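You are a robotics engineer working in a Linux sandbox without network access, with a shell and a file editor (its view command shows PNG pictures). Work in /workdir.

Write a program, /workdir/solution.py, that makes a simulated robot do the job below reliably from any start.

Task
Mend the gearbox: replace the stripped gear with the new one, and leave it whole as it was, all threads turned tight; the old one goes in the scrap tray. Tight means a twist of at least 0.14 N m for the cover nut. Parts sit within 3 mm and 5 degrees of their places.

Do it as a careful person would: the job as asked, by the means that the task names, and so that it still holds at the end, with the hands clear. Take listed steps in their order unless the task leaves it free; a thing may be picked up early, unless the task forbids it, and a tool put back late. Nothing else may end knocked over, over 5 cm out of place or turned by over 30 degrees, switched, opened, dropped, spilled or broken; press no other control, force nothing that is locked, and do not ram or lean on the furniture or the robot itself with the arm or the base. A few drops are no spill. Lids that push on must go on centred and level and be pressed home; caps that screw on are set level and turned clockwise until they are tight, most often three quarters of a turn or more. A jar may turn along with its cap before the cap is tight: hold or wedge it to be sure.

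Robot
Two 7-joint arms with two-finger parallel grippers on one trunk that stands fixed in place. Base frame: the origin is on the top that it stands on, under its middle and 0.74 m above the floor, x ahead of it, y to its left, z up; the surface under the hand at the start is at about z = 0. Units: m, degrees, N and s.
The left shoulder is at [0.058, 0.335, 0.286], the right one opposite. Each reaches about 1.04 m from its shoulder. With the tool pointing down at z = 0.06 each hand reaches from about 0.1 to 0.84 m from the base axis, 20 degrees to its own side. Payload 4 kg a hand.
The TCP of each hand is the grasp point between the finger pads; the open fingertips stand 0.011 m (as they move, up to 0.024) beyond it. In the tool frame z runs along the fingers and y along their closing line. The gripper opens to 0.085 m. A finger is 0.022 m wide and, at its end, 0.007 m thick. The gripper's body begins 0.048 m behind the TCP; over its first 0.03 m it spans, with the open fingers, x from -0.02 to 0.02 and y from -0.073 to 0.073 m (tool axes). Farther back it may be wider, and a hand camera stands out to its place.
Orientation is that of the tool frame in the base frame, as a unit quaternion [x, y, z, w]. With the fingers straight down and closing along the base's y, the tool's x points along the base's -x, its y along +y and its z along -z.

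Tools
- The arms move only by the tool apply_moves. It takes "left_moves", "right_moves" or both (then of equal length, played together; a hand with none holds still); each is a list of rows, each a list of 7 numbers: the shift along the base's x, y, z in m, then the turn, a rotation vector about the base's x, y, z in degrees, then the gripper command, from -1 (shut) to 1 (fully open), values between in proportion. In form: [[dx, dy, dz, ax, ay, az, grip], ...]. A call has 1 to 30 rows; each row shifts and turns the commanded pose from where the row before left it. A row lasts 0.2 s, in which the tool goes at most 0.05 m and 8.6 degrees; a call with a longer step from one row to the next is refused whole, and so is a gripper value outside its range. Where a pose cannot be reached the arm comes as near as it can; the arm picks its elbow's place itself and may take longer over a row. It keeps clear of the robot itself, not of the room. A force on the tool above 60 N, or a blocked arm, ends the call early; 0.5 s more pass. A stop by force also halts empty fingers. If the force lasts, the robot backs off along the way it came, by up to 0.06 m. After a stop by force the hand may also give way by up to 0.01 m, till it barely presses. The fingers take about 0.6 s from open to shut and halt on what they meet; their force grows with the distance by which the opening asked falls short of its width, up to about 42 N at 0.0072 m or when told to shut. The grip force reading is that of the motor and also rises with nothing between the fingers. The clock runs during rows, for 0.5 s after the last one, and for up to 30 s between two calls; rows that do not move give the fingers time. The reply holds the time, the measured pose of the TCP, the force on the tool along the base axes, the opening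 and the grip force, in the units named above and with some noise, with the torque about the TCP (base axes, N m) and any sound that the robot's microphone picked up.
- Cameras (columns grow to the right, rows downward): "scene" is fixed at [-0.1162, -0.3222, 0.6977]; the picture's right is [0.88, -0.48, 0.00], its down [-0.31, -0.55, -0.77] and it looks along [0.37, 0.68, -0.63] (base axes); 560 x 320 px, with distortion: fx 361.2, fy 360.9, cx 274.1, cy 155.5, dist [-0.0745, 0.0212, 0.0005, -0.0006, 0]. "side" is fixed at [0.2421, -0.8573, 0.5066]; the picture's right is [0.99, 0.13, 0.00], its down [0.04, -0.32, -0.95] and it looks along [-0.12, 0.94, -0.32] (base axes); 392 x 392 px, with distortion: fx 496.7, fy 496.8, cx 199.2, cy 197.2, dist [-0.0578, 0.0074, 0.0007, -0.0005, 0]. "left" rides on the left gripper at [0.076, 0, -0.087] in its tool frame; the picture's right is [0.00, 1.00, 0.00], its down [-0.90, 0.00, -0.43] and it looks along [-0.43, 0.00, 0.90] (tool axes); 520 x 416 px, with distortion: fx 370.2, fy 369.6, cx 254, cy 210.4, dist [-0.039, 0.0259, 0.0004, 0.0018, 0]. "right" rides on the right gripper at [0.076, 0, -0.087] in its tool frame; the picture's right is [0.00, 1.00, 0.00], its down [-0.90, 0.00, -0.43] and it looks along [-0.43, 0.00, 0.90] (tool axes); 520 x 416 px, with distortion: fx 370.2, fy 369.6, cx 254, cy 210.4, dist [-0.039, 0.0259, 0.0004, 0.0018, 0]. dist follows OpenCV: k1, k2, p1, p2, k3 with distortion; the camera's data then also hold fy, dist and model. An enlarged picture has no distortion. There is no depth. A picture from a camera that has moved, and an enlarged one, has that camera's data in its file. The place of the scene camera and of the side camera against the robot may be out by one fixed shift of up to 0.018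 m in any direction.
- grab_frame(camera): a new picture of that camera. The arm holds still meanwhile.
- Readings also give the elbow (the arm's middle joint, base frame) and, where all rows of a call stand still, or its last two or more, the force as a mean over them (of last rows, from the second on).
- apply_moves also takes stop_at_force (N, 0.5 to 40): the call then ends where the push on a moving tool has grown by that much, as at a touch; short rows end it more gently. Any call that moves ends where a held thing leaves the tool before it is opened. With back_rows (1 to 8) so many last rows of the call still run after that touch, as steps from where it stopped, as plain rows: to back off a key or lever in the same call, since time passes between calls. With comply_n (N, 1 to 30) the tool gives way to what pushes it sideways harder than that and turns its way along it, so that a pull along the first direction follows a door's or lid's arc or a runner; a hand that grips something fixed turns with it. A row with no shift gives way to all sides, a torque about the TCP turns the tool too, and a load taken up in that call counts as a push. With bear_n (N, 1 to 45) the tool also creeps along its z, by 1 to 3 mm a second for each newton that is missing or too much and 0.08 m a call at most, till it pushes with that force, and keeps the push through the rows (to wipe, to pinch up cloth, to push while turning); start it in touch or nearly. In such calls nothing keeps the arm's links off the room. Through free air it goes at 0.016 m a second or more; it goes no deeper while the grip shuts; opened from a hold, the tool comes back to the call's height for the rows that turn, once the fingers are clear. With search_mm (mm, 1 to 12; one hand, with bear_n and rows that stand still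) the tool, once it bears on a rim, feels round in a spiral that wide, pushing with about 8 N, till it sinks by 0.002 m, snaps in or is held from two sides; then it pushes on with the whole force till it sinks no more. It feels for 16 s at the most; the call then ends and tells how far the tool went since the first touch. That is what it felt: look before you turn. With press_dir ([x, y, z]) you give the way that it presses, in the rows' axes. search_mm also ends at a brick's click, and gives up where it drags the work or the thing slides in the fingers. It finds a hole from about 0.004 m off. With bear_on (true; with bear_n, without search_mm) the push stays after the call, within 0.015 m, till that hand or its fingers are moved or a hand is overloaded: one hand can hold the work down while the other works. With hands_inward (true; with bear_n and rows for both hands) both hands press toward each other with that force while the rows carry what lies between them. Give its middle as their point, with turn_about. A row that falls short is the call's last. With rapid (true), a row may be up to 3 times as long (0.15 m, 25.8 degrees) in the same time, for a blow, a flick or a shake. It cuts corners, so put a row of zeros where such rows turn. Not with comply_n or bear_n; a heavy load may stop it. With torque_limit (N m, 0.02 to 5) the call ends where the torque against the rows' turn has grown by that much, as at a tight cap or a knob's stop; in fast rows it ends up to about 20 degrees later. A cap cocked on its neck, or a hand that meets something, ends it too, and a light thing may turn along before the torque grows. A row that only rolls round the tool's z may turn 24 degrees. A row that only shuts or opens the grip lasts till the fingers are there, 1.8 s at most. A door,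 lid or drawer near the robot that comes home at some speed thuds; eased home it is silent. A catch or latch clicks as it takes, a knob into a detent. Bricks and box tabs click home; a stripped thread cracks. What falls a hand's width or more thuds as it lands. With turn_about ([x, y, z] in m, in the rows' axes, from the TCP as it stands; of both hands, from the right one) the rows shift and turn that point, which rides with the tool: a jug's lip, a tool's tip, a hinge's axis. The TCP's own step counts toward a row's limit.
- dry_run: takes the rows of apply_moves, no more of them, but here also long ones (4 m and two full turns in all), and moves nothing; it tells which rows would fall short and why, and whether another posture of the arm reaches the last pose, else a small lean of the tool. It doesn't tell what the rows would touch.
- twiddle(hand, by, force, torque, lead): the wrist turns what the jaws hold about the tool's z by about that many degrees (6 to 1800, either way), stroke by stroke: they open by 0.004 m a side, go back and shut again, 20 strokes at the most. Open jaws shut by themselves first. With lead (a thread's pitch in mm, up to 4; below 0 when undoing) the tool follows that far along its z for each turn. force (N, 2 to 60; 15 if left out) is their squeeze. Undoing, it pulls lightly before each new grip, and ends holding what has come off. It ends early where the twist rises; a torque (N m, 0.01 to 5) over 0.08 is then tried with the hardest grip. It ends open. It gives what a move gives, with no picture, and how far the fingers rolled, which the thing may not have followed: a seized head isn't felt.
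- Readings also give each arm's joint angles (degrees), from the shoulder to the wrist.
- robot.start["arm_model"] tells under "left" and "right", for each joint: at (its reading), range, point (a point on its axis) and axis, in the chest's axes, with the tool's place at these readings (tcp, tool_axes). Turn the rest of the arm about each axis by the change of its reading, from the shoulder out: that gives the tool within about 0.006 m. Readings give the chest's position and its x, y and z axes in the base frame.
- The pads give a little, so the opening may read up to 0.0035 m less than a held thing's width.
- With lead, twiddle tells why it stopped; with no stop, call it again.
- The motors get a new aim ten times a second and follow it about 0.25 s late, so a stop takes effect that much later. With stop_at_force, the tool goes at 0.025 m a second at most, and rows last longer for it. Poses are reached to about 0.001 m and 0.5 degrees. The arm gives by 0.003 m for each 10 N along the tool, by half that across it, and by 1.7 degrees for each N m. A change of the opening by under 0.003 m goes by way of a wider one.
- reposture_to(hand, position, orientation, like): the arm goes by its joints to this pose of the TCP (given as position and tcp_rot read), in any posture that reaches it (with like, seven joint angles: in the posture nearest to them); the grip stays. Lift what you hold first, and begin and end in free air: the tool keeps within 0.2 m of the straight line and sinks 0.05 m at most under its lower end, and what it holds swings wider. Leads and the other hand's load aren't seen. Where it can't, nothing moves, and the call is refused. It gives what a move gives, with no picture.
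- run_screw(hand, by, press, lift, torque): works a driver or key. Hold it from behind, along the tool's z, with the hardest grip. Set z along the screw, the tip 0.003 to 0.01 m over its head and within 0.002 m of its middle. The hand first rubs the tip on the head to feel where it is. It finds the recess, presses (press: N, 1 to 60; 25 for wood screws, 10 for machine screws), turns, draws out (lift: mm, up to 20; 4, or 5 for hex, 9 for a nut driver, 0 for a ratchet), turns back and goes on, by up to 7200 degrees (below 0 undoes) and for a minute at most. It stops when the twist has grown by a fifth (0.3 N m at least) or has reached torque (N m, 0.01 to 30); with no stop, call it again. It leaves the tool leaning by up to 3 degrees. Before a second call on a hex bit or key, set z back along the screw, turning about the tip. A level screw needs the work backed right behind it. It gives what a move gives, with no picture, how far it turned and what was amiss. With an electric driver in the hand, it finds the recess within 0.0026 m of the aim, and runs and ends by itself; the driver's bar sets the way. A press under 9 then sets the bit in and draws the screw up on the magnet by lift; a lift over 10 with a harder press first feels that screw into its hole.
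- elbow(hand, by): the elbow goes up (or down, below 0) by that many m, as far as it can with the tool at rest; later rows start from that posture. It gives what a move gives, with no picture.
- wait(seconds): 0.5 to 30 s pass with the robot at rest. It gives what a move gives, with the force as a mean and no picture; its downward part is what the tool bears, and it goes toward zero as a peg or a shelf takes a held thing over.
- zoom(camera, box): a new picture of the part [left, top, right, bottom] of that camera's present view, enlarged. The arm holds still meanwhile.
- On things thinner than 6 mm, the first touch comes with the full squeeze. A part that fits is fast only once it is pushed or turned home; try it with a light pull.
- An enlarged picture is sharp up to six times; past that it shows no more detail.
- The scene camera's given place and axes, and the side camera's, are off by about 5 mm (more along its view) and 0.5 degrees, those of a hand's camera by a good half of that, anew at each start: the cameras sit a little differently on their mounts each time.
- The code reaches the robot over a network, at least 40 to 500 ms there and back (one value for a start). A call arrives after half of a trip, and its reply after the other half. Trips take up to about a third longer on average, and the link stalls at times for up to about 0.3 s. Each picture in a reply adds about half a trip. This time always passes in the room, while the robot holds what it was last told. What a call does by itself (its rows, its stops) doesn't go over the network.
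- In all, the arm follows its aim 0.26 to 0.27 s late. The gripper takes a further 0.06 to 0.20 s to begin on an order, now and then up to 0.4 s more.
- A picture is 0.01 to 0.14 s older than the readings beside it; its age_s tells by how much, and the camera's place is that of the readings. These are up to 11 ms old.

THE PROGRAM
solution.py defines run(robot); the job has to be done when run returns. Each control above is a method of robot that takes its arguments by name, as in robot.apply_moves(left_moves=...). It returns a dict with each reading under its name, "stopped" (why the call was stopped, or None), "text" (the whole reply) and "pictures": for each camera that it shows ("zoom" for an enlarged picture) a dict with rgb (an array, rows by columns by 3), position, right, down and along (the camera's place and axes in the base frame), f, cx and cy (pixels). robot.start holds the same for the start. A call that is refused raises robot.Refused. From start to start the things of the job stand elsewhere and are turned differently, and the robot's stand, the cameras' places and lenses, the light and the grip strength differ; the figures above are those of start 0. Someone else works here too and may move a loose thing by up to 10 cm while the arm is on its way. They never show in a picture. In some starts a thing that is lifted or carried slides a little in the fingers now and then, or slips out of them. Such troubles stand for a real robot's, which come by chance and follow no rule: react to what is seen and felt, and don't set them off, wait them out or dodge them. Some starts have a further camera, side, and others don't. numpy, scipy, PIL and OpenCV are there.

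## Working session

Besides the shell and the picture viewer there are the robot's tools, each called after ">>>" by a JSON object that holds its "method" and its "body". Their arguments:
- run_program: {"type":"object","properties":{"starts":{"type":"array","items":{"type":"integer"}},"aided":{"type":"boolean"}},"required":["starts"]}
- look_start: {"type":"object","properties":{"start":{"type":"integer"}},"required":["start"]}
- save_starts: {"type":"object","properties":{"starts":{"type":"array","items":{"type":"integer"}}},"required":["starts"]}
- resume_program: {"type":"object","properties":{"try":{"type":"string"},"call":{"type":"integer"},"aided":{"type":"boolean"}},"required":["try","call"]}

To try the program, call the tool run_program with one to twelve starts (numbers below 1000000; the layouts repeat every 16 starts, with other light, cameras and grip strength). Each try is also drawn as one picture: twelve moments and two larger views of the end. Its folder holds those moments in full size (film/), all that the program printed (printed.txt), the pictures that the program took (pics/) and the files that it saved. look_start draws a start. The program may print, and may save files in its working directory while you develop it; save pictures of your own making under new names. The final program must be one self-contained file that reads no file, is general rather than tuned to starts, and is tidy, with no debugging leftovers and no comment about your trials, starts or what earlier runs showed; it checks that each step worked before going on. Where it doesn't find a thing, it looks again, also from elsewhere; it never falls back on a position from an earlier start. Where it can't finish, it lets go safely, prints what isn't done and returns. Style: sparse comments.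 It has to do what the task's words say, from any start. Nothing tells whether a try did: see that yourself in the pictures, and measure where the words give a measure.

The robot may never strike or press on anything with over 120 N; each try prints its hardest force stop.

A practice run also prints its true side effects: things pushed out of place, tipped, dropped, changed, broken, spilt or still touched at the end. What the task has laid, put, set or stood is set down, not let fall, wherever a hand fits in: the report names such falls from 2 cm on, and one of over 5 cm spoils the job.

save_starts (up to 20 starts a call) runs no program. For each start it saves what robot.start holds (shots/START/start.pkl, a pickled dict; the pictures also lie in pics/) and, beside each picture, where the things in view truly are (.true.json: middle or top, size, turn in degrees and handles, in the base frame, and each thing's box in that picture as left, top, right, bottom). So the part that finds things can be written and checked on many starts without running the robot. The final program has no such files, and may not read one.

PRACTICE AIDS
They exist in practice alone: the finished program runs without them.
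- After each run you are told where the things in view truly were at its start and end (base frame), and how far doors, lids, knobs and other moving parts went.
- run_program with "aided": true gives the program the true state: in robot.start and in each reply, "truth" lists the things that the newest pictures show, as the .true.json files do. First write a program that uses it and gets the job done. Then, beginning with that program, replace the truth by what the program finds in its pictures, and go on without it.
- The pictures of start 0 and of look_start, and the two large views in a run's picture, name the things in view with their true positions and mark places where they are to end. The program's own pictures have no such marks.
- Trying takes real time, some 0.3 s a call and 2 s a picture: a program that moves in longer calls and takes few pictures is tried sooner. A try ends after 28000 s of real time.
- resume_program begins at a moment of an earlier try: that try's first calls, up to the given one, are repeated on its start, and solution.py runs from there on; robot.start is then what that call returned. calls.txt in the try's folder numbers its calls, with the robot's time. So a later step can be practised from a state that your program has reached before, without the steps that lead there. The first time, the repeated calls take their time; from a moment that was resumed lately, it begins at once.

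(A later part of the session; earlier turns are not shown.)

```bash
cd /workdir; wc -l src/*.py; cat dev/build.sh; cat src/a_base.py
```

```text
  435 src/a_base.py
  236 src/b_view.py
  146 src/c_sight.py
  961 src/d_job.py
 1778 total
#!/bin/bash
cd /workdir; cat src/a_base.py src/b_view.py src/c_sight.py src/d_job.py $@ dev/trace2.py dev/trace.py > solution.py; python3 -m py_compile solution.py
"""Mends the gearbox with the right arm, guided by the camera on its hand."""
import math
from contextlib import suppress
from copy import copy
from dataclasses import dataclass, replace
from functools import cached_property
from itertools import islice, product

import cv2
import numpy as np
from scipy.spatial import ConvexHull
from scipy.spatial.transform import Rotation

UP = np.array([0.0, 0.0, 1.0])
RISE = np.array([0.0, 0.0, 1.0, 0.0, 0.0, 0.0])
DOWN = np.diag([-1.0, 1.0, -1.0])


class Trouble(Exception):
    """A step has failed and may be tried again."""


class NoWay(Trouble):
    """The hand cannot get where it is wanted."""


class Stuck(Exception):
    """The job cannot go on."""


# Geometry

def turn(vector):
    return Rotation.from_rotvec(vector, degrees=True).as_matrix()


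def attitude(yaw, lean=0.0, roll=0.0):
    """The tool's axes. A positive lean raises the camera's side; roll tips the closing line."""
    return turn([0, 0, yaw]) @ DOWN @ turn([roll, 0, 0]) @ turn([0, lean, 0])


def wrap(angle, period=360.0):
    return (angle + period / 2) % period - period / 2


def bearing(y, x):
    return math.degrees(math.atan2(y, x))


def distance(a, b):
    return float(np.linalg.norm(np.subtract(a, b)))


class Frame:
    def __init__(self, p=(0, 0, 0), R=None):
        self.p = np.array(p, float)
        self.R = np.eye(3) if R is None else np.array(R, float)

    @classmethod
    def upright(cls, p, heading=0.0):
        return cls(p, turn([0, 0, heading]))

    @classmethod
    def of_hand(cls, pose):
        return cls(pose[:3], attitude(*pose[3:]))

    @classmethod
    def of_camera(cls, picture):
        return cls(picture["position"], np.array([picture[axis] for axis in ("right", "down", "along")]).T)

    def __call__(self, points):
        return np.asarray(points, float) @ self.R.T + self.p

    def __mul__(self, other):
        return Frame(self(other.p), self.R @ other.R)

    def inverse(self):
        return Frame(-self.p @ self.R, self.R.T)

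    def nudged(self, step, axes):
        """Shifted (m) along the given axes and turned (radians) about them."""
        return Frame(self.p + axes @ step[:3], Rotation.from_rotvec(axes @ step[3:]).as_matrix() @ self.R)

    @property
    def heading(self):
        return bearing(-self.R[0, 1], self.R[1, 1])

    @property
    def tilt(self):
        return math.degrees(math.acos(np.clip(self.R[2, 2], -1, 1)))


def block(x, y, z, step=0.005):
    axes = [np.linspace(a, b, math.ceil(abs(b - a) / step) + 1) for a, b in (x, y, z)]
    return np.stack(np.meshgrid(*axes), -1).reshape(-1, 3)


def ring(radius, z, count=24):
    a = np.arange(count) * 2 * np.pi / count
    return np.stack([radius * np.cos(a), radius * np.sin(a), np.full(count, z)], 1)


def disc(radius):
    return cv2.getStructuringElement(cv2.MORPH_ELLIPSE, (2 * radius + 1,) * 2)


# Models of the things and of the hand

@dataclass(frozen=True, eq=False)
class Solid:
    """A convex piece of a thing, in one colour."""
    colour: str
    corners: np.ndarray


@dataclass(frozen=True)
class Hold:
    """A way to grip a part."""
    width: float
    opening: float
    contact: float  # height on the part
    depth: float  # of the fingertips beyond that
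    span: tuple  # the heights between which the pads can bear
    leeway: float = 0.0  # and how far along the part's length, either way


@dataclass(frozen=True, eq=False)
class Part:
    name: str
    shape: tuple
    holds: tuple = ()
    seat: tuple = (0, 0, 0)  # in the gearbox's axes
    entry: float = 0.0  # how far it is guided into its seat
    rests: tuple = (0,)  # tilts at which it lies still

    @cached_property
    def corners(self):
        return np.vstack([solid.corners for solid in self.shape])

    @cached_property
    def bodies(self):
        """The solids, without the flat marks on their faces."""
        return [solid for solid in self.shape if np.ptp(solid.corners[:, 2]) > 0]

    @cached_property
    def middle(self):
        return (self.corners.min(0) + self.corners.max(0)) / 2

    @cached_property
    def level(self):
        """The height of the first solid, by which the thing is sought."""
        return float(self.shape[0].corners[:, 2].mean())

    @cached_property
    def radius(self):
        return float(np.linalg.norm(self.corners - self.middle, axis=1).max())

    @cached_property
    def points(self):
        main = self.shape[0].corners
        inner = block(*zip(0.75 * main.min(0)[:2], 0.75 * main.max(0)[:2]), (main[:, 2].min(),) * 2, 0.009)
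        return np.vstack([self.corners[::2], inner])


def lathe(colour, *profile, at=(0, 0)):
    """A round solid from (radius, height) pairs in mm."""
    return Solid(colour, np.vstack([ring(r, z) + [*at, 0] for r, z in profile]) / 1000)


def slab(colour, length, width, corner, *heights):
    """A plate with round corners, in mm."""
    arc = ring(corner, 0, 16) @ turn([0, 0, 11.25])
    outline = arc + np.sign(arc) * [length / 2 - corner, width / 2 - corner, 0]
    return Solid(colour, np.vstack([outline + z * UP for z in heights]) / 1000)


def gear(name, colour, radius):
    shape = (lathe(colour, (radius, 13), (radius, 17.5)), lathe(colour, (5.9, 17.5), (5.9, 47), (4.9, 48)),
             lathe(colour, (4.9, 48)), lathe("steel", (2.5, 0), (2.5, 13)))
    holds = (Hold(0.012, 0.022, 0.039, 0.009, (0.019, 0.047)), Hold(radius / 500, 0.045, 0.0153, 0.007, (0.013, 0.0175)))
    return Part(name, shape, holds, (0.007, 0, 0.022), 0.012, (0, 37, 112))


OLD_GEAR = gear("stripped gear", "brown", 17.7)
NEW_GEAR = gear("new gear", "white", 18.3)
SPINDLE = Part("spindle",
               (lathe("blue", (5, 42), (5, 57.3), (3.5, 59)), lathe("blue", (3.5, 59)), lathe("white", (5, 22), (5, 42)),
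                lathe("dark", (13.8, 17), (13.8, 22)), lathe("white", (6.7, 7), (6.7, 17)), lathe("steel", (2, 0), (2, 7))),
               (Hold(0.01, 0.021, 0.048, 0.011, (0.023, 0.057)), Hold(0.0276, 0.036, 0.0195, 0.007, (0.017, 0.022))),
               (-0.017, 0, 0.027), 0.007, (0, 104))
COVER = Part("cover",
             (slab("grey", 96, 54.4, 12, 2, 6.8), slab("grey", 94.3, 52.7, 11.5, 8),
              *(lathe("hole", (r, 7.3), at=(x, 0)) for x, r in ((-17, 5.5), (7, 6.5), (38, 3.3)))),
             (Hold(0.054, 0.066, 0.0045, 0.0035, (0.0045, 0.0045), 0.036),), (0, 0, 0.054), 0.018)
NUT = Part("nut",
           (lathe("brass", (9.7, 3.7), (9.7, 14)), lathe("brass", (9.6, 14)), lathe("brass", (7.8, 0), (7.8, 3.7)),
            lathe("hole", (3.3, 13.8)), lathe("hole", (3.3, 0.2))),
           (Hold(0.02, 0.028, 0.008, 0.006, (0.004, 0.014)),), (0.038, 0, 0.062), 0.003, (0, 90, 180))
TRAY = Part("scrap tray", (slab("red", 100, 85, 10, 3, 25),))
GEARBOX = Part("gearbox", tuple(Solid(solid.colour, solid.corners + part.seat)
                                for part in (SPINDLE, NUT, COVER) for solid in part.shape[:2]))
TRAY_SIZE, TRAY_HOLLOW, TRAY_FLOOR, TRAY_RIM = (0.1, 0.085), (0.084, 0.069), 0.004, 0.025
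BASE_SIZE, HOUSING_SIZE, HOUSING_RIM = (0.137, 0.062), (0.094, 0.052), 0.054
STUD_TOP, PITCH = 0.071, 0.001
NUT_OFFSET = 0.002  # from the middle of the pads; it keeps the wrist off the left arm's column
HAND_CAMERA = (0.0763, 0.0, -0.0864)
AHEAD = 0.48  # the arm stays short of the wall behind the bench


def tip_reach(width):
    return float(np.interp(width, [0.02, 0.03, 0.04, 0.054, 0.07, 0.085],
                           [0.0243, 0.0237, 0.0224, 0.0201, 0.0164, 0.0112]))


def hand_points(width):
    tip, half = tip_reach(width), width / 2
    side = np.vstack([block((-0.011, 0.011), (half, half + 0.007), (tip - 0.006, tip), 0.006),
                      block((-0.011, 0.011), (half, half + 0.014), (tip - 0.035, tip - 0.011), 0.012),
                      block((-0.02, 0.02), (half, half + 0.03), (tip - 0.055, tip - 0.042), 0.014),
                      block((-0.02, 0.02), (0.0, 0.064 + 0.1 * width), (-0.08, -0.05), 0.016)])
    camera = [block((0.03, 0.1), (-0.025, 0.025), (-0.12, -0.08), 0.025),
              block((0.03, 0.085), (-0.048, 0.048), (-0.17, -0.14), 0.03)]
    wrist = [ring(0.047, -z, 16) for z in np.arange(0.08, 0.37, 0.04)]
    return np.vstack([side, side * [1, -1, 1]] + camera + wrist)


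def finger_pieces(width):
    tip, half = tip_reach(width), width / 2
    boxes = (((-0.011, 0.011), (half - 0.001, half + 0.009), (tip - 0.04, tip + 0.0005)),
             ((-0.012, 0.012), (half + 0.003, half + 0.018), (tip - 0.05, tip - 0.01)),
             ((-0.021, 0.021), (half + 0.004, half + 0.04), (tip - 0.065, tip - 0.04)))
    pieces = [block(*box, 1.0) for box in boxes]
    return pieces + [piece * [1, -1, 1] for piece in pieces]


class Terrain:
    """Heights of all that stands on the bench."""
    CELL, LOW, SHAPE = 0.002, np.array([-0.16, -0.3]), (330, 480)
    XY = LOW + CELL * np.stack(np.indices(SHAPE), -1)
    TALLEST = 0.27

    def __init__(self, bare):
        """Where the bench has not been seen, something is taken to rise steeply, and to go on rising towards the back."""
        _, labels, patches, _ = cv2.connectedComponentsWithStats(np.uint8(bare))
        unknown = cv2.morphologyEx(np.uint8(~bare | (patches[labels, cv2.CC_STAT_AREA] < 1500)), cv2.MORPH_OPEN, disc(2))
        depth = np.minimum(cv2.distanceTransform(unknown, cv2.DIST_L2, 5), 500)
        back = self.SHAPE[0] - 40
        behind = np.arange(self.SHAPE[0])[:, None] - back + np.argmin(unknown[back::-1], 0)
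        behind = cv2.dilate(np.float32(behind * unknown), np.ones((1, 11), np.uint8))
        self.height = np.float32(np.minimum(0.016 * unknown + 2 * self.CELL * np.maximum(depth, behind), self.TALLEST))
        self.grown = {}

    @classmethod
    def inside(cls, frame, size):
        return (np.abs((cls.XY - frame.p[:2]) @ turn([0, 0, frame.heading])[:2, :2]) <= np.array(size) / 2).all(-1)

    @classmethod
    def within(cls, centre, radius):
        return np.linalg.norm(cls.XY - centre[:2], axis=-1) <= radius

    def add(self, cells, top):
        self.height[cells] = np.maximum(self.height[cells], top)
        self.grown = {}

    def add_solid(self, corners):
        cells = ((self.XY >= corners[:, :2].min(0)) & (self.XY <= corners[:, :2].max(0))).all(-1)
        planes = ConvexHull(np.vstack([corners, corners * [1, 1, 0] - UP])).equations
        beyond = self.XY[cells] @ planes[:, :2].T + planes[:, 3]
        roof = planes[:, 2] > 0.01
        walls = np.abs(planes[:, 2]) <= 0.01
        self.add(cells, (-beyond[:, roof] / planes[roof, 2]).min(1) * (beyond[:, walls] <= 0).all(1))

    def under(self, points, margin):
        """The height of all that stands within the margin of each point."""
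        radius = round(margin / self.CELL)
        if radius not in self.grown:
            self.grown[radius] = cv2.dilate(self.height, disc(radius))
        index = np.clip(np.rint((points[..., :2] - self.LOW) / self.CELL).astype(int), 0, np.array(self.SHAPE) - 1)
        return self.grown[radius][index[..., 0], index[..., 1]]

    def gap(self, points, margin):
        return (points[..., 2] - self.under(points, margin)).min(-1)


# Motion

class Arm:
    """The right arm. A pose is x, y, z, yaw, lean and roll; the yaw counts on past half a turn."""

    def __init__(self, robot):
        self.robot, self.reply, self.command = robot, robot.start, 1.0
        self.left_model = robot.start["arm_model"]["left"]
        self.left_base = np.array(self.left_model["point"][0][:2])
        model = robot.start["arm_model"]["right"]
        shoulder, elbow, wrist = np.array(model["point"])[[1, 3, 5]]
        self.shoulder, self.wrist = shoulder + robot.start["chest position"], -distance(wrist, model["tcp"]) * UP
        self.span = distance(shoulder, elbow) + distance(elbow, wrist) - 0.008

    @property
    def frame(self):
        return Frame(self.reply["right_position"], Rotation.from_quat(self.reply["right_tcp_rot"]).as_matrix())

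    @property
    def pose(self):
        return self.pose_of(self.frame)

    @property
    def width(self):
        return self.reply["right_grip_width"]

    @property
    def time(self):
        return self.reply["time_s"]

    @property
    def stopped(self):
        return bool(self.reply["stopped"])

    def pose_of(self, frame):
        wrist, R = self.reply["right_joint angles"][6] - 100.0, frame.R
        return np.r_[frame.p, wrist + wrap(frame.heading - wrist), bearing(R[2, 0], -R[2, 2]),
                     bearing(-R[2, 1], math.hypot(R[0, 1], R[1, 1]))]

    def row(self, shift=(0, 0, 0), twist=0.0):
        return [*shift, 0, 0, twist, self.command]

    def stroke(self, angle, rise, step=12):
        """Rows that turn the hand about the nut between its pads."""
        shares = np.linspace(0, 1, max(1, math.ceil(abs(angle) / step)) + 1)
        path = [turn([0, 0, angle * share]) @ self.frame.R[:, 0] * NUT_OFFSET + rise * share * UP for share in shares]
        return [self.row(shift, angle * shares[1]) for shift in np.diff(path, axis=0)]

    def play(self, rows, **options):
        """Plays the rows; false if a stop or the arm's reach cut them short."""
        rows = np.array(rows, float).tolist()
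        for k in range(0, len(rows), 30):
            self.reply = self.robot.apply_moves(right_moves=rows[k:k + 30], **options)
            if self.stopped or "out of reach" in self.reply["text"]:
                return False
        return True

    def wait(self, seconds):
        self.reply = self.robot.wait(seconds=seconds)

    def set_opening(self, width):
        self.command = float(np.clip(width / 0.0425 - 1, -1, 1))

    def grip(self, width):
        before = self.command
        self.set_opening(width)
        if self.command != before:
            self.play([self.row()])

    def rows_through(self, poses, step, angle=8.0):
        rows, last = [], self.pose
        for pose in poses:
            change = np.asarray(pose, float) - last
            if rows and np.abs(change).max() < 1e-6:
                continue
            turning = math.hypot(change[3], change[4]) + abs(change[5])
            n = max(1, math.ceil(max(np.linalg.norm(change[:3]) / step, turning / angle)))
            turns = [attitude(*(last + change * k / n)[3:]) for k in range(n + 1)]
            rows += [[*(change[:3] / n), *Rotation.from_matrix(b @ a.T).as_rotvec(degrees=True), self.command]
                     for a, b in zip(turns, turns[1:])]
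            last = last + change
        return rows

    def follow(self, poses, step=0.03, **options):
        return self.play(self.rows_through(poses, step), **options)

    def travel(self, poses, step):
        """Follows the poses through free air. The elbow tends to drift towards the wall, and is lifted again."""
        rows = self.rows_through(poses, step)
        while rows:
            before = self.reply["right_elbow"][0]
            count = max(2, int((AHEAD - 0.05 - before) / 0.02))
            if not self.play(rows[:count]):
                return False
            rows = rows[count:]
            if abs(self.reply["right_elbow"][0] - 0.1) > 0.11:
                self.reply = self.robot.elbow(hand="right", by=0.3)
                if self.reply["right_elbow"][0] > max(before, AHEAD - 0.12):
                    return False
        return True

    def shift(self, by, step=0.01, **options):
        n = max(1, math.ceil(np.linalg.norm(by) / step))
        return self.play([self.row(np.array(by) / n)] * n, **options)

    def settle(self, pose, tolerance=0.0007):
        for _ in range(4):
            error = pose[:3] - self.frame.p
            if np.linalg.norm(error * [1, 1, 0.6]) < tolerance:
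                return
            self.shift(0.8 * error)

    def may_reach(self, pose, points=np.zeros((1, 3))):
        """A quick test: the arm is long enough, and the points on the hand miss the wall and the left arm's column."""
        hand = Frame.of_hand(pose)
        return (distance(hand(self.wrist), self.shoulder) < self.span and hand(points)[:, 0].max() < AHEAD
                and np.linalg.norm(hand(points)[:, :2] - self.left_base, axis=1).min() > 0.046)

    def reaches(self, poses):
        if not all(self.may_reach(pose) for pose in poses[1:]):
            return False
        for coarse in (1, 1.5, 2, 3, 5, 10):
            rows = np.array(self.rows_through(poses, 0.03 * coarse, 8.0 * coarse), float).tolist()
            if len(rows) <= 30:
                break
        try:
            return "fall short" not in self.robot.dry_run(right_moves=rows)["text"]
        except self.robot.Refused:
            return False

    def left_turns(self, target):
        """The steps in which the left arm turns till it points away from the target."""
        away, hand = self.left_base - target[:2], self.reply["left_position"][:2] - self.left_base
        now, goal = bearing(hand[1], hand[0]), np.clip(bearing(away[1], away[0]) % 360, 85, 170)
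        change = wrap(goal - now)
        return goal - np.linspace(change, 0, math.ceil(abs(change) / 45) + 1)[1:] if abs(change) > 12 else []

    def left_away(self, target):
        model = self.left_model
        for angle in self.left_turns(target):
            joints = [-float(angle), 15, 0, 80, 0, 85, -90]
            tool = Frame(self.reply["chest position"])
            for at, point, axis, value in zip(model["at"], model["point"], model["axis"], joints):
                Q = turn(np.array(axis) / np.linalg.norm(axis) * (value - at))
                tool = tool * Frame(point - Q @ point, Q)
            tool = tool * Frame(model["tcp"], np.array(model["tool_axes"]).T)
            try:
                self.reply = self.robot.reposture_to(hand="left", position=tool.p.tolist(), like=joints,
                                                     orientation=Rotation.from_matrix(tool.R).as_quat().tolist())
            except self.robot.Refused:
                return
```

```bash
cd /workdir; cat src/b_view.py
```

```text
# Pictures

def ramp(value, low, high):
    return np.clip((value - low) / (high - low), 0, 1)


BENCH_TINT = np.array([-0.125, 0.0, -0.135])
COLOURS = {
    "bench": lambda r, b, light: ramp(-r - b, 0.06, 0.16) * ramp(b - r, 0.3, 0.15) * ramp(r - b, 0.45, 0.3),
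    "blue": lambda r, b, light: ramp(b - r, 0.15, 0.5) * ramp(b, 0.1, 0.3),
    "brass": lambda r, b, light: ramp(-b, 0.25, 0.65) * ramp(r, -0.08, 0.02) * ramp(r, 0.65, 0.45),
    "brown": lambda r, b, light: ramp(r - b, 0.25, 0.55) * ramp(r, 0.0, 0.12) * ramp(r + b, 0.55, 0.25),
    "red": lambda r, b, light: ramp(r + b, 0.4, 0.7) * ramp(r, 0.5, 0.8),
    "white": lambda r, b, light: ramp(light, 0.1, 0.7) * ramp(np.hypot(r, b), 0.3, 0.15),
    "grey": lambda r, b, light: ramp(light, -0.3, 0.1) * ramp(r + b, -0.16, -0.04) * ramp(np.hypot(r, b), 0.3, 0.15),
    "dark": lambda r, b, light: ramp(light, 0.1, -0.3) * ramp(r + b, -0.16, -0.04) * ramp(np.hypot(r, b), 0.3, 0.15),
}


def log_colours(rgb, blur):
    return np.log(cv2.GaussianBlur(rgb.astype(np.float32), (0, 0), blur) + 6)


def bench_colour(pictures):
    pixels = np.vstack([log_colours(picture["rgb"], 2)[::4, ::4].reshape(-1, 3) for picture in pictures])
    pixels = pixels[pixels[:, 1] > 3.6]
    green = 2 * pixels[:, 1] - pixels[:, 0] - pixels[:, 2]
    pixels = pixels[green > np.percentile(green, 70)]
    return np.median(pixels - pixels[:, 1:2], 0) + np.median(pixels[:, 1])


class View:
    """One picture of the hand's camera, with its colours referred to the bench's."""

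    def __init__(self, picture, hiding, bench, mount, shift):
        rgb, self.f, self.time = picture["rgb"], picture["f"], picture["time"]
        self.centre = np.array([picture["cx"], picture["cy"]])
        if picture.get("dist") is not None:
            lens = np.array([[self.f, 0, self.centre[0]], [0, picture["fy"], self.centre[1]], [0, 0, 1]])
            plain = lens.copy()
            plain[1, 1] = self.f
            rgb = cv2.undistort(rgb, lens, np.array(picture["dist"]), None, plain)
        self.rgb, self.size, self.mount = rgb, np.array(rgb.shape[1::-1]), mount
        self.given = Frame(-shift) * Frame.of_camera(picture)
        self.log = log_colours(rgb, 1.0) - (bench - BENCH_TINT).astype(np.float32)
        self.maps = {}
        self.clear = np.zeros(rgb.shape[:2], np.uint8)
        self.clear[3:-3, 3:-3] = 1
        for corners in hiding:
            outline = np.clip(self.project(corners), -3000, 3000).astype(np.int32)
            cv2.fillConvexPoly(self.clear, cv2.convexHull(outline), 0)

    @property
    def camera(self):
        return self.given.nudged(self.mount, self.given.R)

    def over(self, ground):
        """The same view, with all that stands on that ground blanked out."""
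        camera, view = self.camera, copy(self)
        rays = np.dstack([(np.indices(self.size).T - self.centre) / self.f, np.ones(self.clear.shape)]) @ camera.R.T
        rays /= np.minimum(rays[..., 2:], -0.05)
        view.maps, view.clear = {}, self.clear.copy()
        for z in (0.005, 0.02, 0.035, 0.05):
            view.clear &= ground.under(camera.p + (z - camera.p[2]) * rays, 0) < z
        return view

    def project(self, points, camera=None):
        local = (camera or self.camera).inverse()(points)
        return local[..., :2] / np.maximum(local[..., 2:], 0.005) * self.f + self.centre

    def pick(self, image, pixels):
        index = np.clip(np.rint(pixels), 0, self.size - 1).astype(int)
        return image[index[..., 1], index[..., 0]]

    def blend(self, image, pixels):
        return cv2.remap(image, pixels.astype(np.float32), None, cv2.INTER_LINEAR, borderMode=cv2.BORDER_REPLICATE)

    def likeness(self, colour):
        if colour not in self.maps:
            log = cv2.GaussianBlur(self.log, (0, 0), 1.5) if colour == "bench" else self.log
            light = log[..., 1]
            self.maps[colour] = COLOURS[colour](log[..., 0] - light, log[..., 2] - light, light).astype(np.float32)
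        return self.maps[colour]

    def evidence(self, colour, size):
        """How much more a pixel has the colour than its surroundings have."""
        if (colour, size) not in self.maps:
            like = self.likeness(colour) * self.clear
            spread = size * self.f / self.camera.p[2]
            around = cv2.blur(like, (int(3 * spread) | 1,) * 2) / (cv2.blur(np.float32(self.clear), (int(3 * spread) | 1,) * 2) + 1e-3)
            self.maps[colour, size] = (cv2.GaussianBlur(like, (0, 0), 0.0015 * self.f / self.camera.p[2]) - 0.8 * around) * self.clear
        return self.maps[colour, size]

    def outline(self, shape, frame, spacing=0.0012):
        """Points on the visible outlines of a shape, in its own axes, with their normals in the picture."""
        eye = frame.inverse()(self.camera.p)[2]
        order = sorted(shape, key=lambda s: max(s.corners[:, 2].min() - eye, eye - s.corners[:, 2].max())
                       - 0.002 * (s.colour == "hole") + 1e-4 * np.ptp(s.corners[:, 2]))
        flat = [self.project(frame(solid.corners)) for solid in order]
        hulls = [cv2.convexHull(pixels.astype(np.float32), returnPoints=False)[:, 0] for pixels in flat]
        scale = self.f / np.linalg.norm(self.camera.p - frame.p)
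        sides = []
        for pixels, hull in zip(flat, hulls):
            side = pixels[np.roll(hull, -1)] - pixels[hull]
            length = np.linalg.norm(side, axis=1) + 1e-9
            sides.append((length, side[:, ::-1] * [1, -1] / length[:, None]))
        found = []
        for k, (solid, hull, (length, normals)) in enumerate(zip(order, hulls, sides)):
            ends = np.r_[0, np.cumsum(length)]
            along = np.arange(0, ends[-1], spacing * scale)
            side = np.searchsorted(ends, along, "right") - 1
            share = ((along - ends[side]) / length[side])[:, None]
            points = solid.corners[hull[side]] * (1 - share) + solid.corners[np.roll(hull, -1)[side]] * share
            pixels = self.project(frame(points))
            seen = self.pick(self.clear, pixels) > 0
            for j in range(k):
                seen &= ((pixels[:, None] - flat[j][hulls[j]]) * sides[j][1]).sum(-1).max(1) > 0.0004 * scale
            found.append((solid.colour, points[seen], normals[side][seen]))
        return [piece for piece in found if len(piece[1])]

    def edges(self, shape, frame, offsets):
        """Outline points, their normals in pixels per metre, and how edge-like the picture is at offsets along these."""
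        found = []
        for colour, points, normals in self.outline(shape, frame):
            world = frame(points)
            normals = normals * (self.f / self.camera.inverse()(world)[:, 2:])
            line = self.project(world)[:, None] + normals[:, None] * offsets[:, None]
            gap = normals[:, None] * max(0.0003, offsets[1] - offsets[0])
            taps = [line + side * normals[:, None, ::-1] * [1, -1] for side in (-0.001, 0, 0.001)]
            step = sum(self.blend(self.log, tap - gap) - self.blend(self.log, tap + gap) for tap in taps) / 3
            contrast = np.abs(step.mean(-1)) + 2 * np.ptp(step, axis=-1)
            window = np.ones((1, 2 * min(15, math.ceil(0.0012 / (offsets[1] - offsets[0]))) + 1), np.uint8)
            strength = contrast / (cv2.dilate(contrast, window) + 0.15)
            if colour == "hole":
                strength *= np.where(step.mean(-1) < 0, 0.9, 0.5)
            elif colour == "steel":
                strength *= 0.8
            else:
                like = self.likeness(colour)
                fall = sum(self.blend(like, tap - 3 * gap) - self.blend(like, tap + 3 * gap) for tap in taps) / 3
                strength *= 0.6 + 0.4 * np.clip(1.5 * fall, -1, 1)
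            found.append((points, normals, strength * self.pick(self.clear, line)))
        return [np.vstack(column) for column in zip(*found)]


def align(shape, frame, views, slack, reaches, mount_slack=None, axes=np.eye(3)):
    """Fits a shape's outlines to the pictures. Slack: how far each of its six coordinates may be expected to move."""
    slack = np.r_[slack, np.zeros(6) if mount_slack is None else mount_slack]
    free, total, nudge = np.flatnonzero(slack), np.zeros(12), np.eye(6) * 1e-5
    for reach in reaches:
        offsets = np.linspace(-reach, reach, 31)
        slopes, strengths = [], []
        for view in views:
            found = view.edges(shape, frame, offsets)
            if not found:
                continue
            points, normals, strength = found
            start = view.project(frame(points))
            moved = [view.project(frame.nudged(nudge[k], axes)(points)) if k < 6 else
                     view.project(frame(points), view.camera.nudged(nudge[k - 6], view.given.R)) for k in free]
            slopes.append(((np.array(moved) - start) * normals).sum(-1).T / (normals ** 2).sum(1, keepdims=True) / 1e-5)
            strengths.append(strength)
        if not slopes:
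            return frame, 0.0
        slope, strength, step = np.vstack(slopes), np.vstack(strengths) ** 2, np.zeros(len(free))
        for blur in reach * np.geomspace(0.45, 0.15, 10):
            weights = strength * np.exp(-0.5 * ((offsets - (slope @ step)[:, None]) / blur) ** 2)
            mass = weights.sum(1)
            aim = weights @ offsets / (mass + 1e-9)
            trust = mass / (mass + 0.2) / (3 * blur) ** 2
            stiffness = slope.T @ (slope * trust[:, None]) + np.diag(slack[free] ** -2)
            step = np.linalg.solve(stiffness, slope.T @ (trust * aim) - total[free] / slack[free] ** 2)
        change = np.zeros(12)
        change[free] = step
        total += change
        frame = frame.nudged(change[:6], axes)
        views[0].mount += change[6:]
    near = np.abs(offsets - (slope @ step)[:, None]) < 0.0005
    return frame, float(np.sqrt((strength * near).max(1)).mean())


def body_points(shape):
    """Points spread through the coloured solids, by colour."""
    random, found = np.random.default_rng(0), []
    for solid in shape:
        if solid.colour in COLOURS and np.ptp(solid.corners[:, 2]) > 0:
            middle = solid.corners.mean(0)
            corners = solid.corners[random.permutation(len(solid.corners))[:20]]
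            found.append((solid.colour, middle + (corners - middle) * random.uniform(0.55, 0.92, (20, 1))))
    return found


def colour_match(views, colour, size, points):
    """Mean evidence for a colour at the points, over the views that show them."""
    total, count = 0.0, 0.6
    for view in views:
        pixels = view.project(points)
        total, count = total + view.pick(view.evidence(colour, size), pixels), count + view.pick(view.clear, pixels)
    return total / count


def poses_by_colour(shape, views, spots, count, rests):
    """Likely poses of a shape that covers one of the spots, at one of the given tilts or, if there are none, at any."""
    random, groups, free = np.random.default_rng(0), body_points(shape), not rests
    anchor = shape[0].corners.mean(0)
    corners = np.vstack([solid.corners for solid in shape]) - anchor
    coloured = np.vstack([points for colour, points in groups if colour == shape[0].colour]) - anchor
    size = round(float(np.ptp(corners, axis=0).max()) / 2, 3)
    probes = np.vstack([ring(0.3 * np.ptp(shape[0].corners[:, 1]), 0, 6), np.zeros(3)])
    planes = [turn([0, 0, 0])] + [turn([0, 0, heading]) @ turn([0, 90, 0]) for heading in (0, 45, 90, 135) if rests != (0,)]
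    value = np.max([colour_match(views, shape[0].colour, size, spots[:, None] + probes @ R.T).mean(1) for R in planes], 0)
    for _ in range(count):
        spot = spots[value.argmax()]
        if value.max() < 0.08:
            return
        value[np.linalg.norm(spots - spot, axis=1) < 0.012 + size / 2] = 0
        if free:
            turns = Rotation.from_quat(random.normal(size=(2000, 4)))
        else:
            turns = Rotation.from_euler("yz", np.c_[random.choice(rests, 2000), random.uniform(0, 360, 2000)], degrees=True)
        at = spot - turns.apply(random.choice(coloured, 2000)) + random.normal(0, 0.15 * size, (2000, 3))
        if not free:
            at[:, 2] = spot[2] + corners[:, 2].min() - (turns.as_matrix()[:, 2] @ corners.T).min(1)
        for spread in np.geomspace(1, 0.1, 8):
            R = turns.as_matrix().transpose(0, 2, 1)
            clouds = [(points - anchor) @ R + at[:, None] for _, points in groups]
            score = np.mean([colour_match(views, colour, size, cloud).mean(1) for (colour, _), cloud in zip(groups, clouds)], 0)
            score += 30 * np.minimum(0, np.min([cloud[..., 2].min(1) for cloud in clouds], 0))
            best = np.argsort(-score)[:40]
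            frame = Frame(at[best[0]], R[best[0]].T) * Frame(-anchor)
            parents, fresh = np.tile(best, 12), spread * (np.arange(480) >= 40)[:, None]
            at = at[parents] + fresh * random.normal(0, 0.005, (480, 3)) * [1, 1, free]
            turns = Rotation.from_rotvec(fresh * random.normal(0, 0.3, (480, 3)) * [free, free, 1]) * turns[parents]
        yield frame, float(score[best[0]])
```

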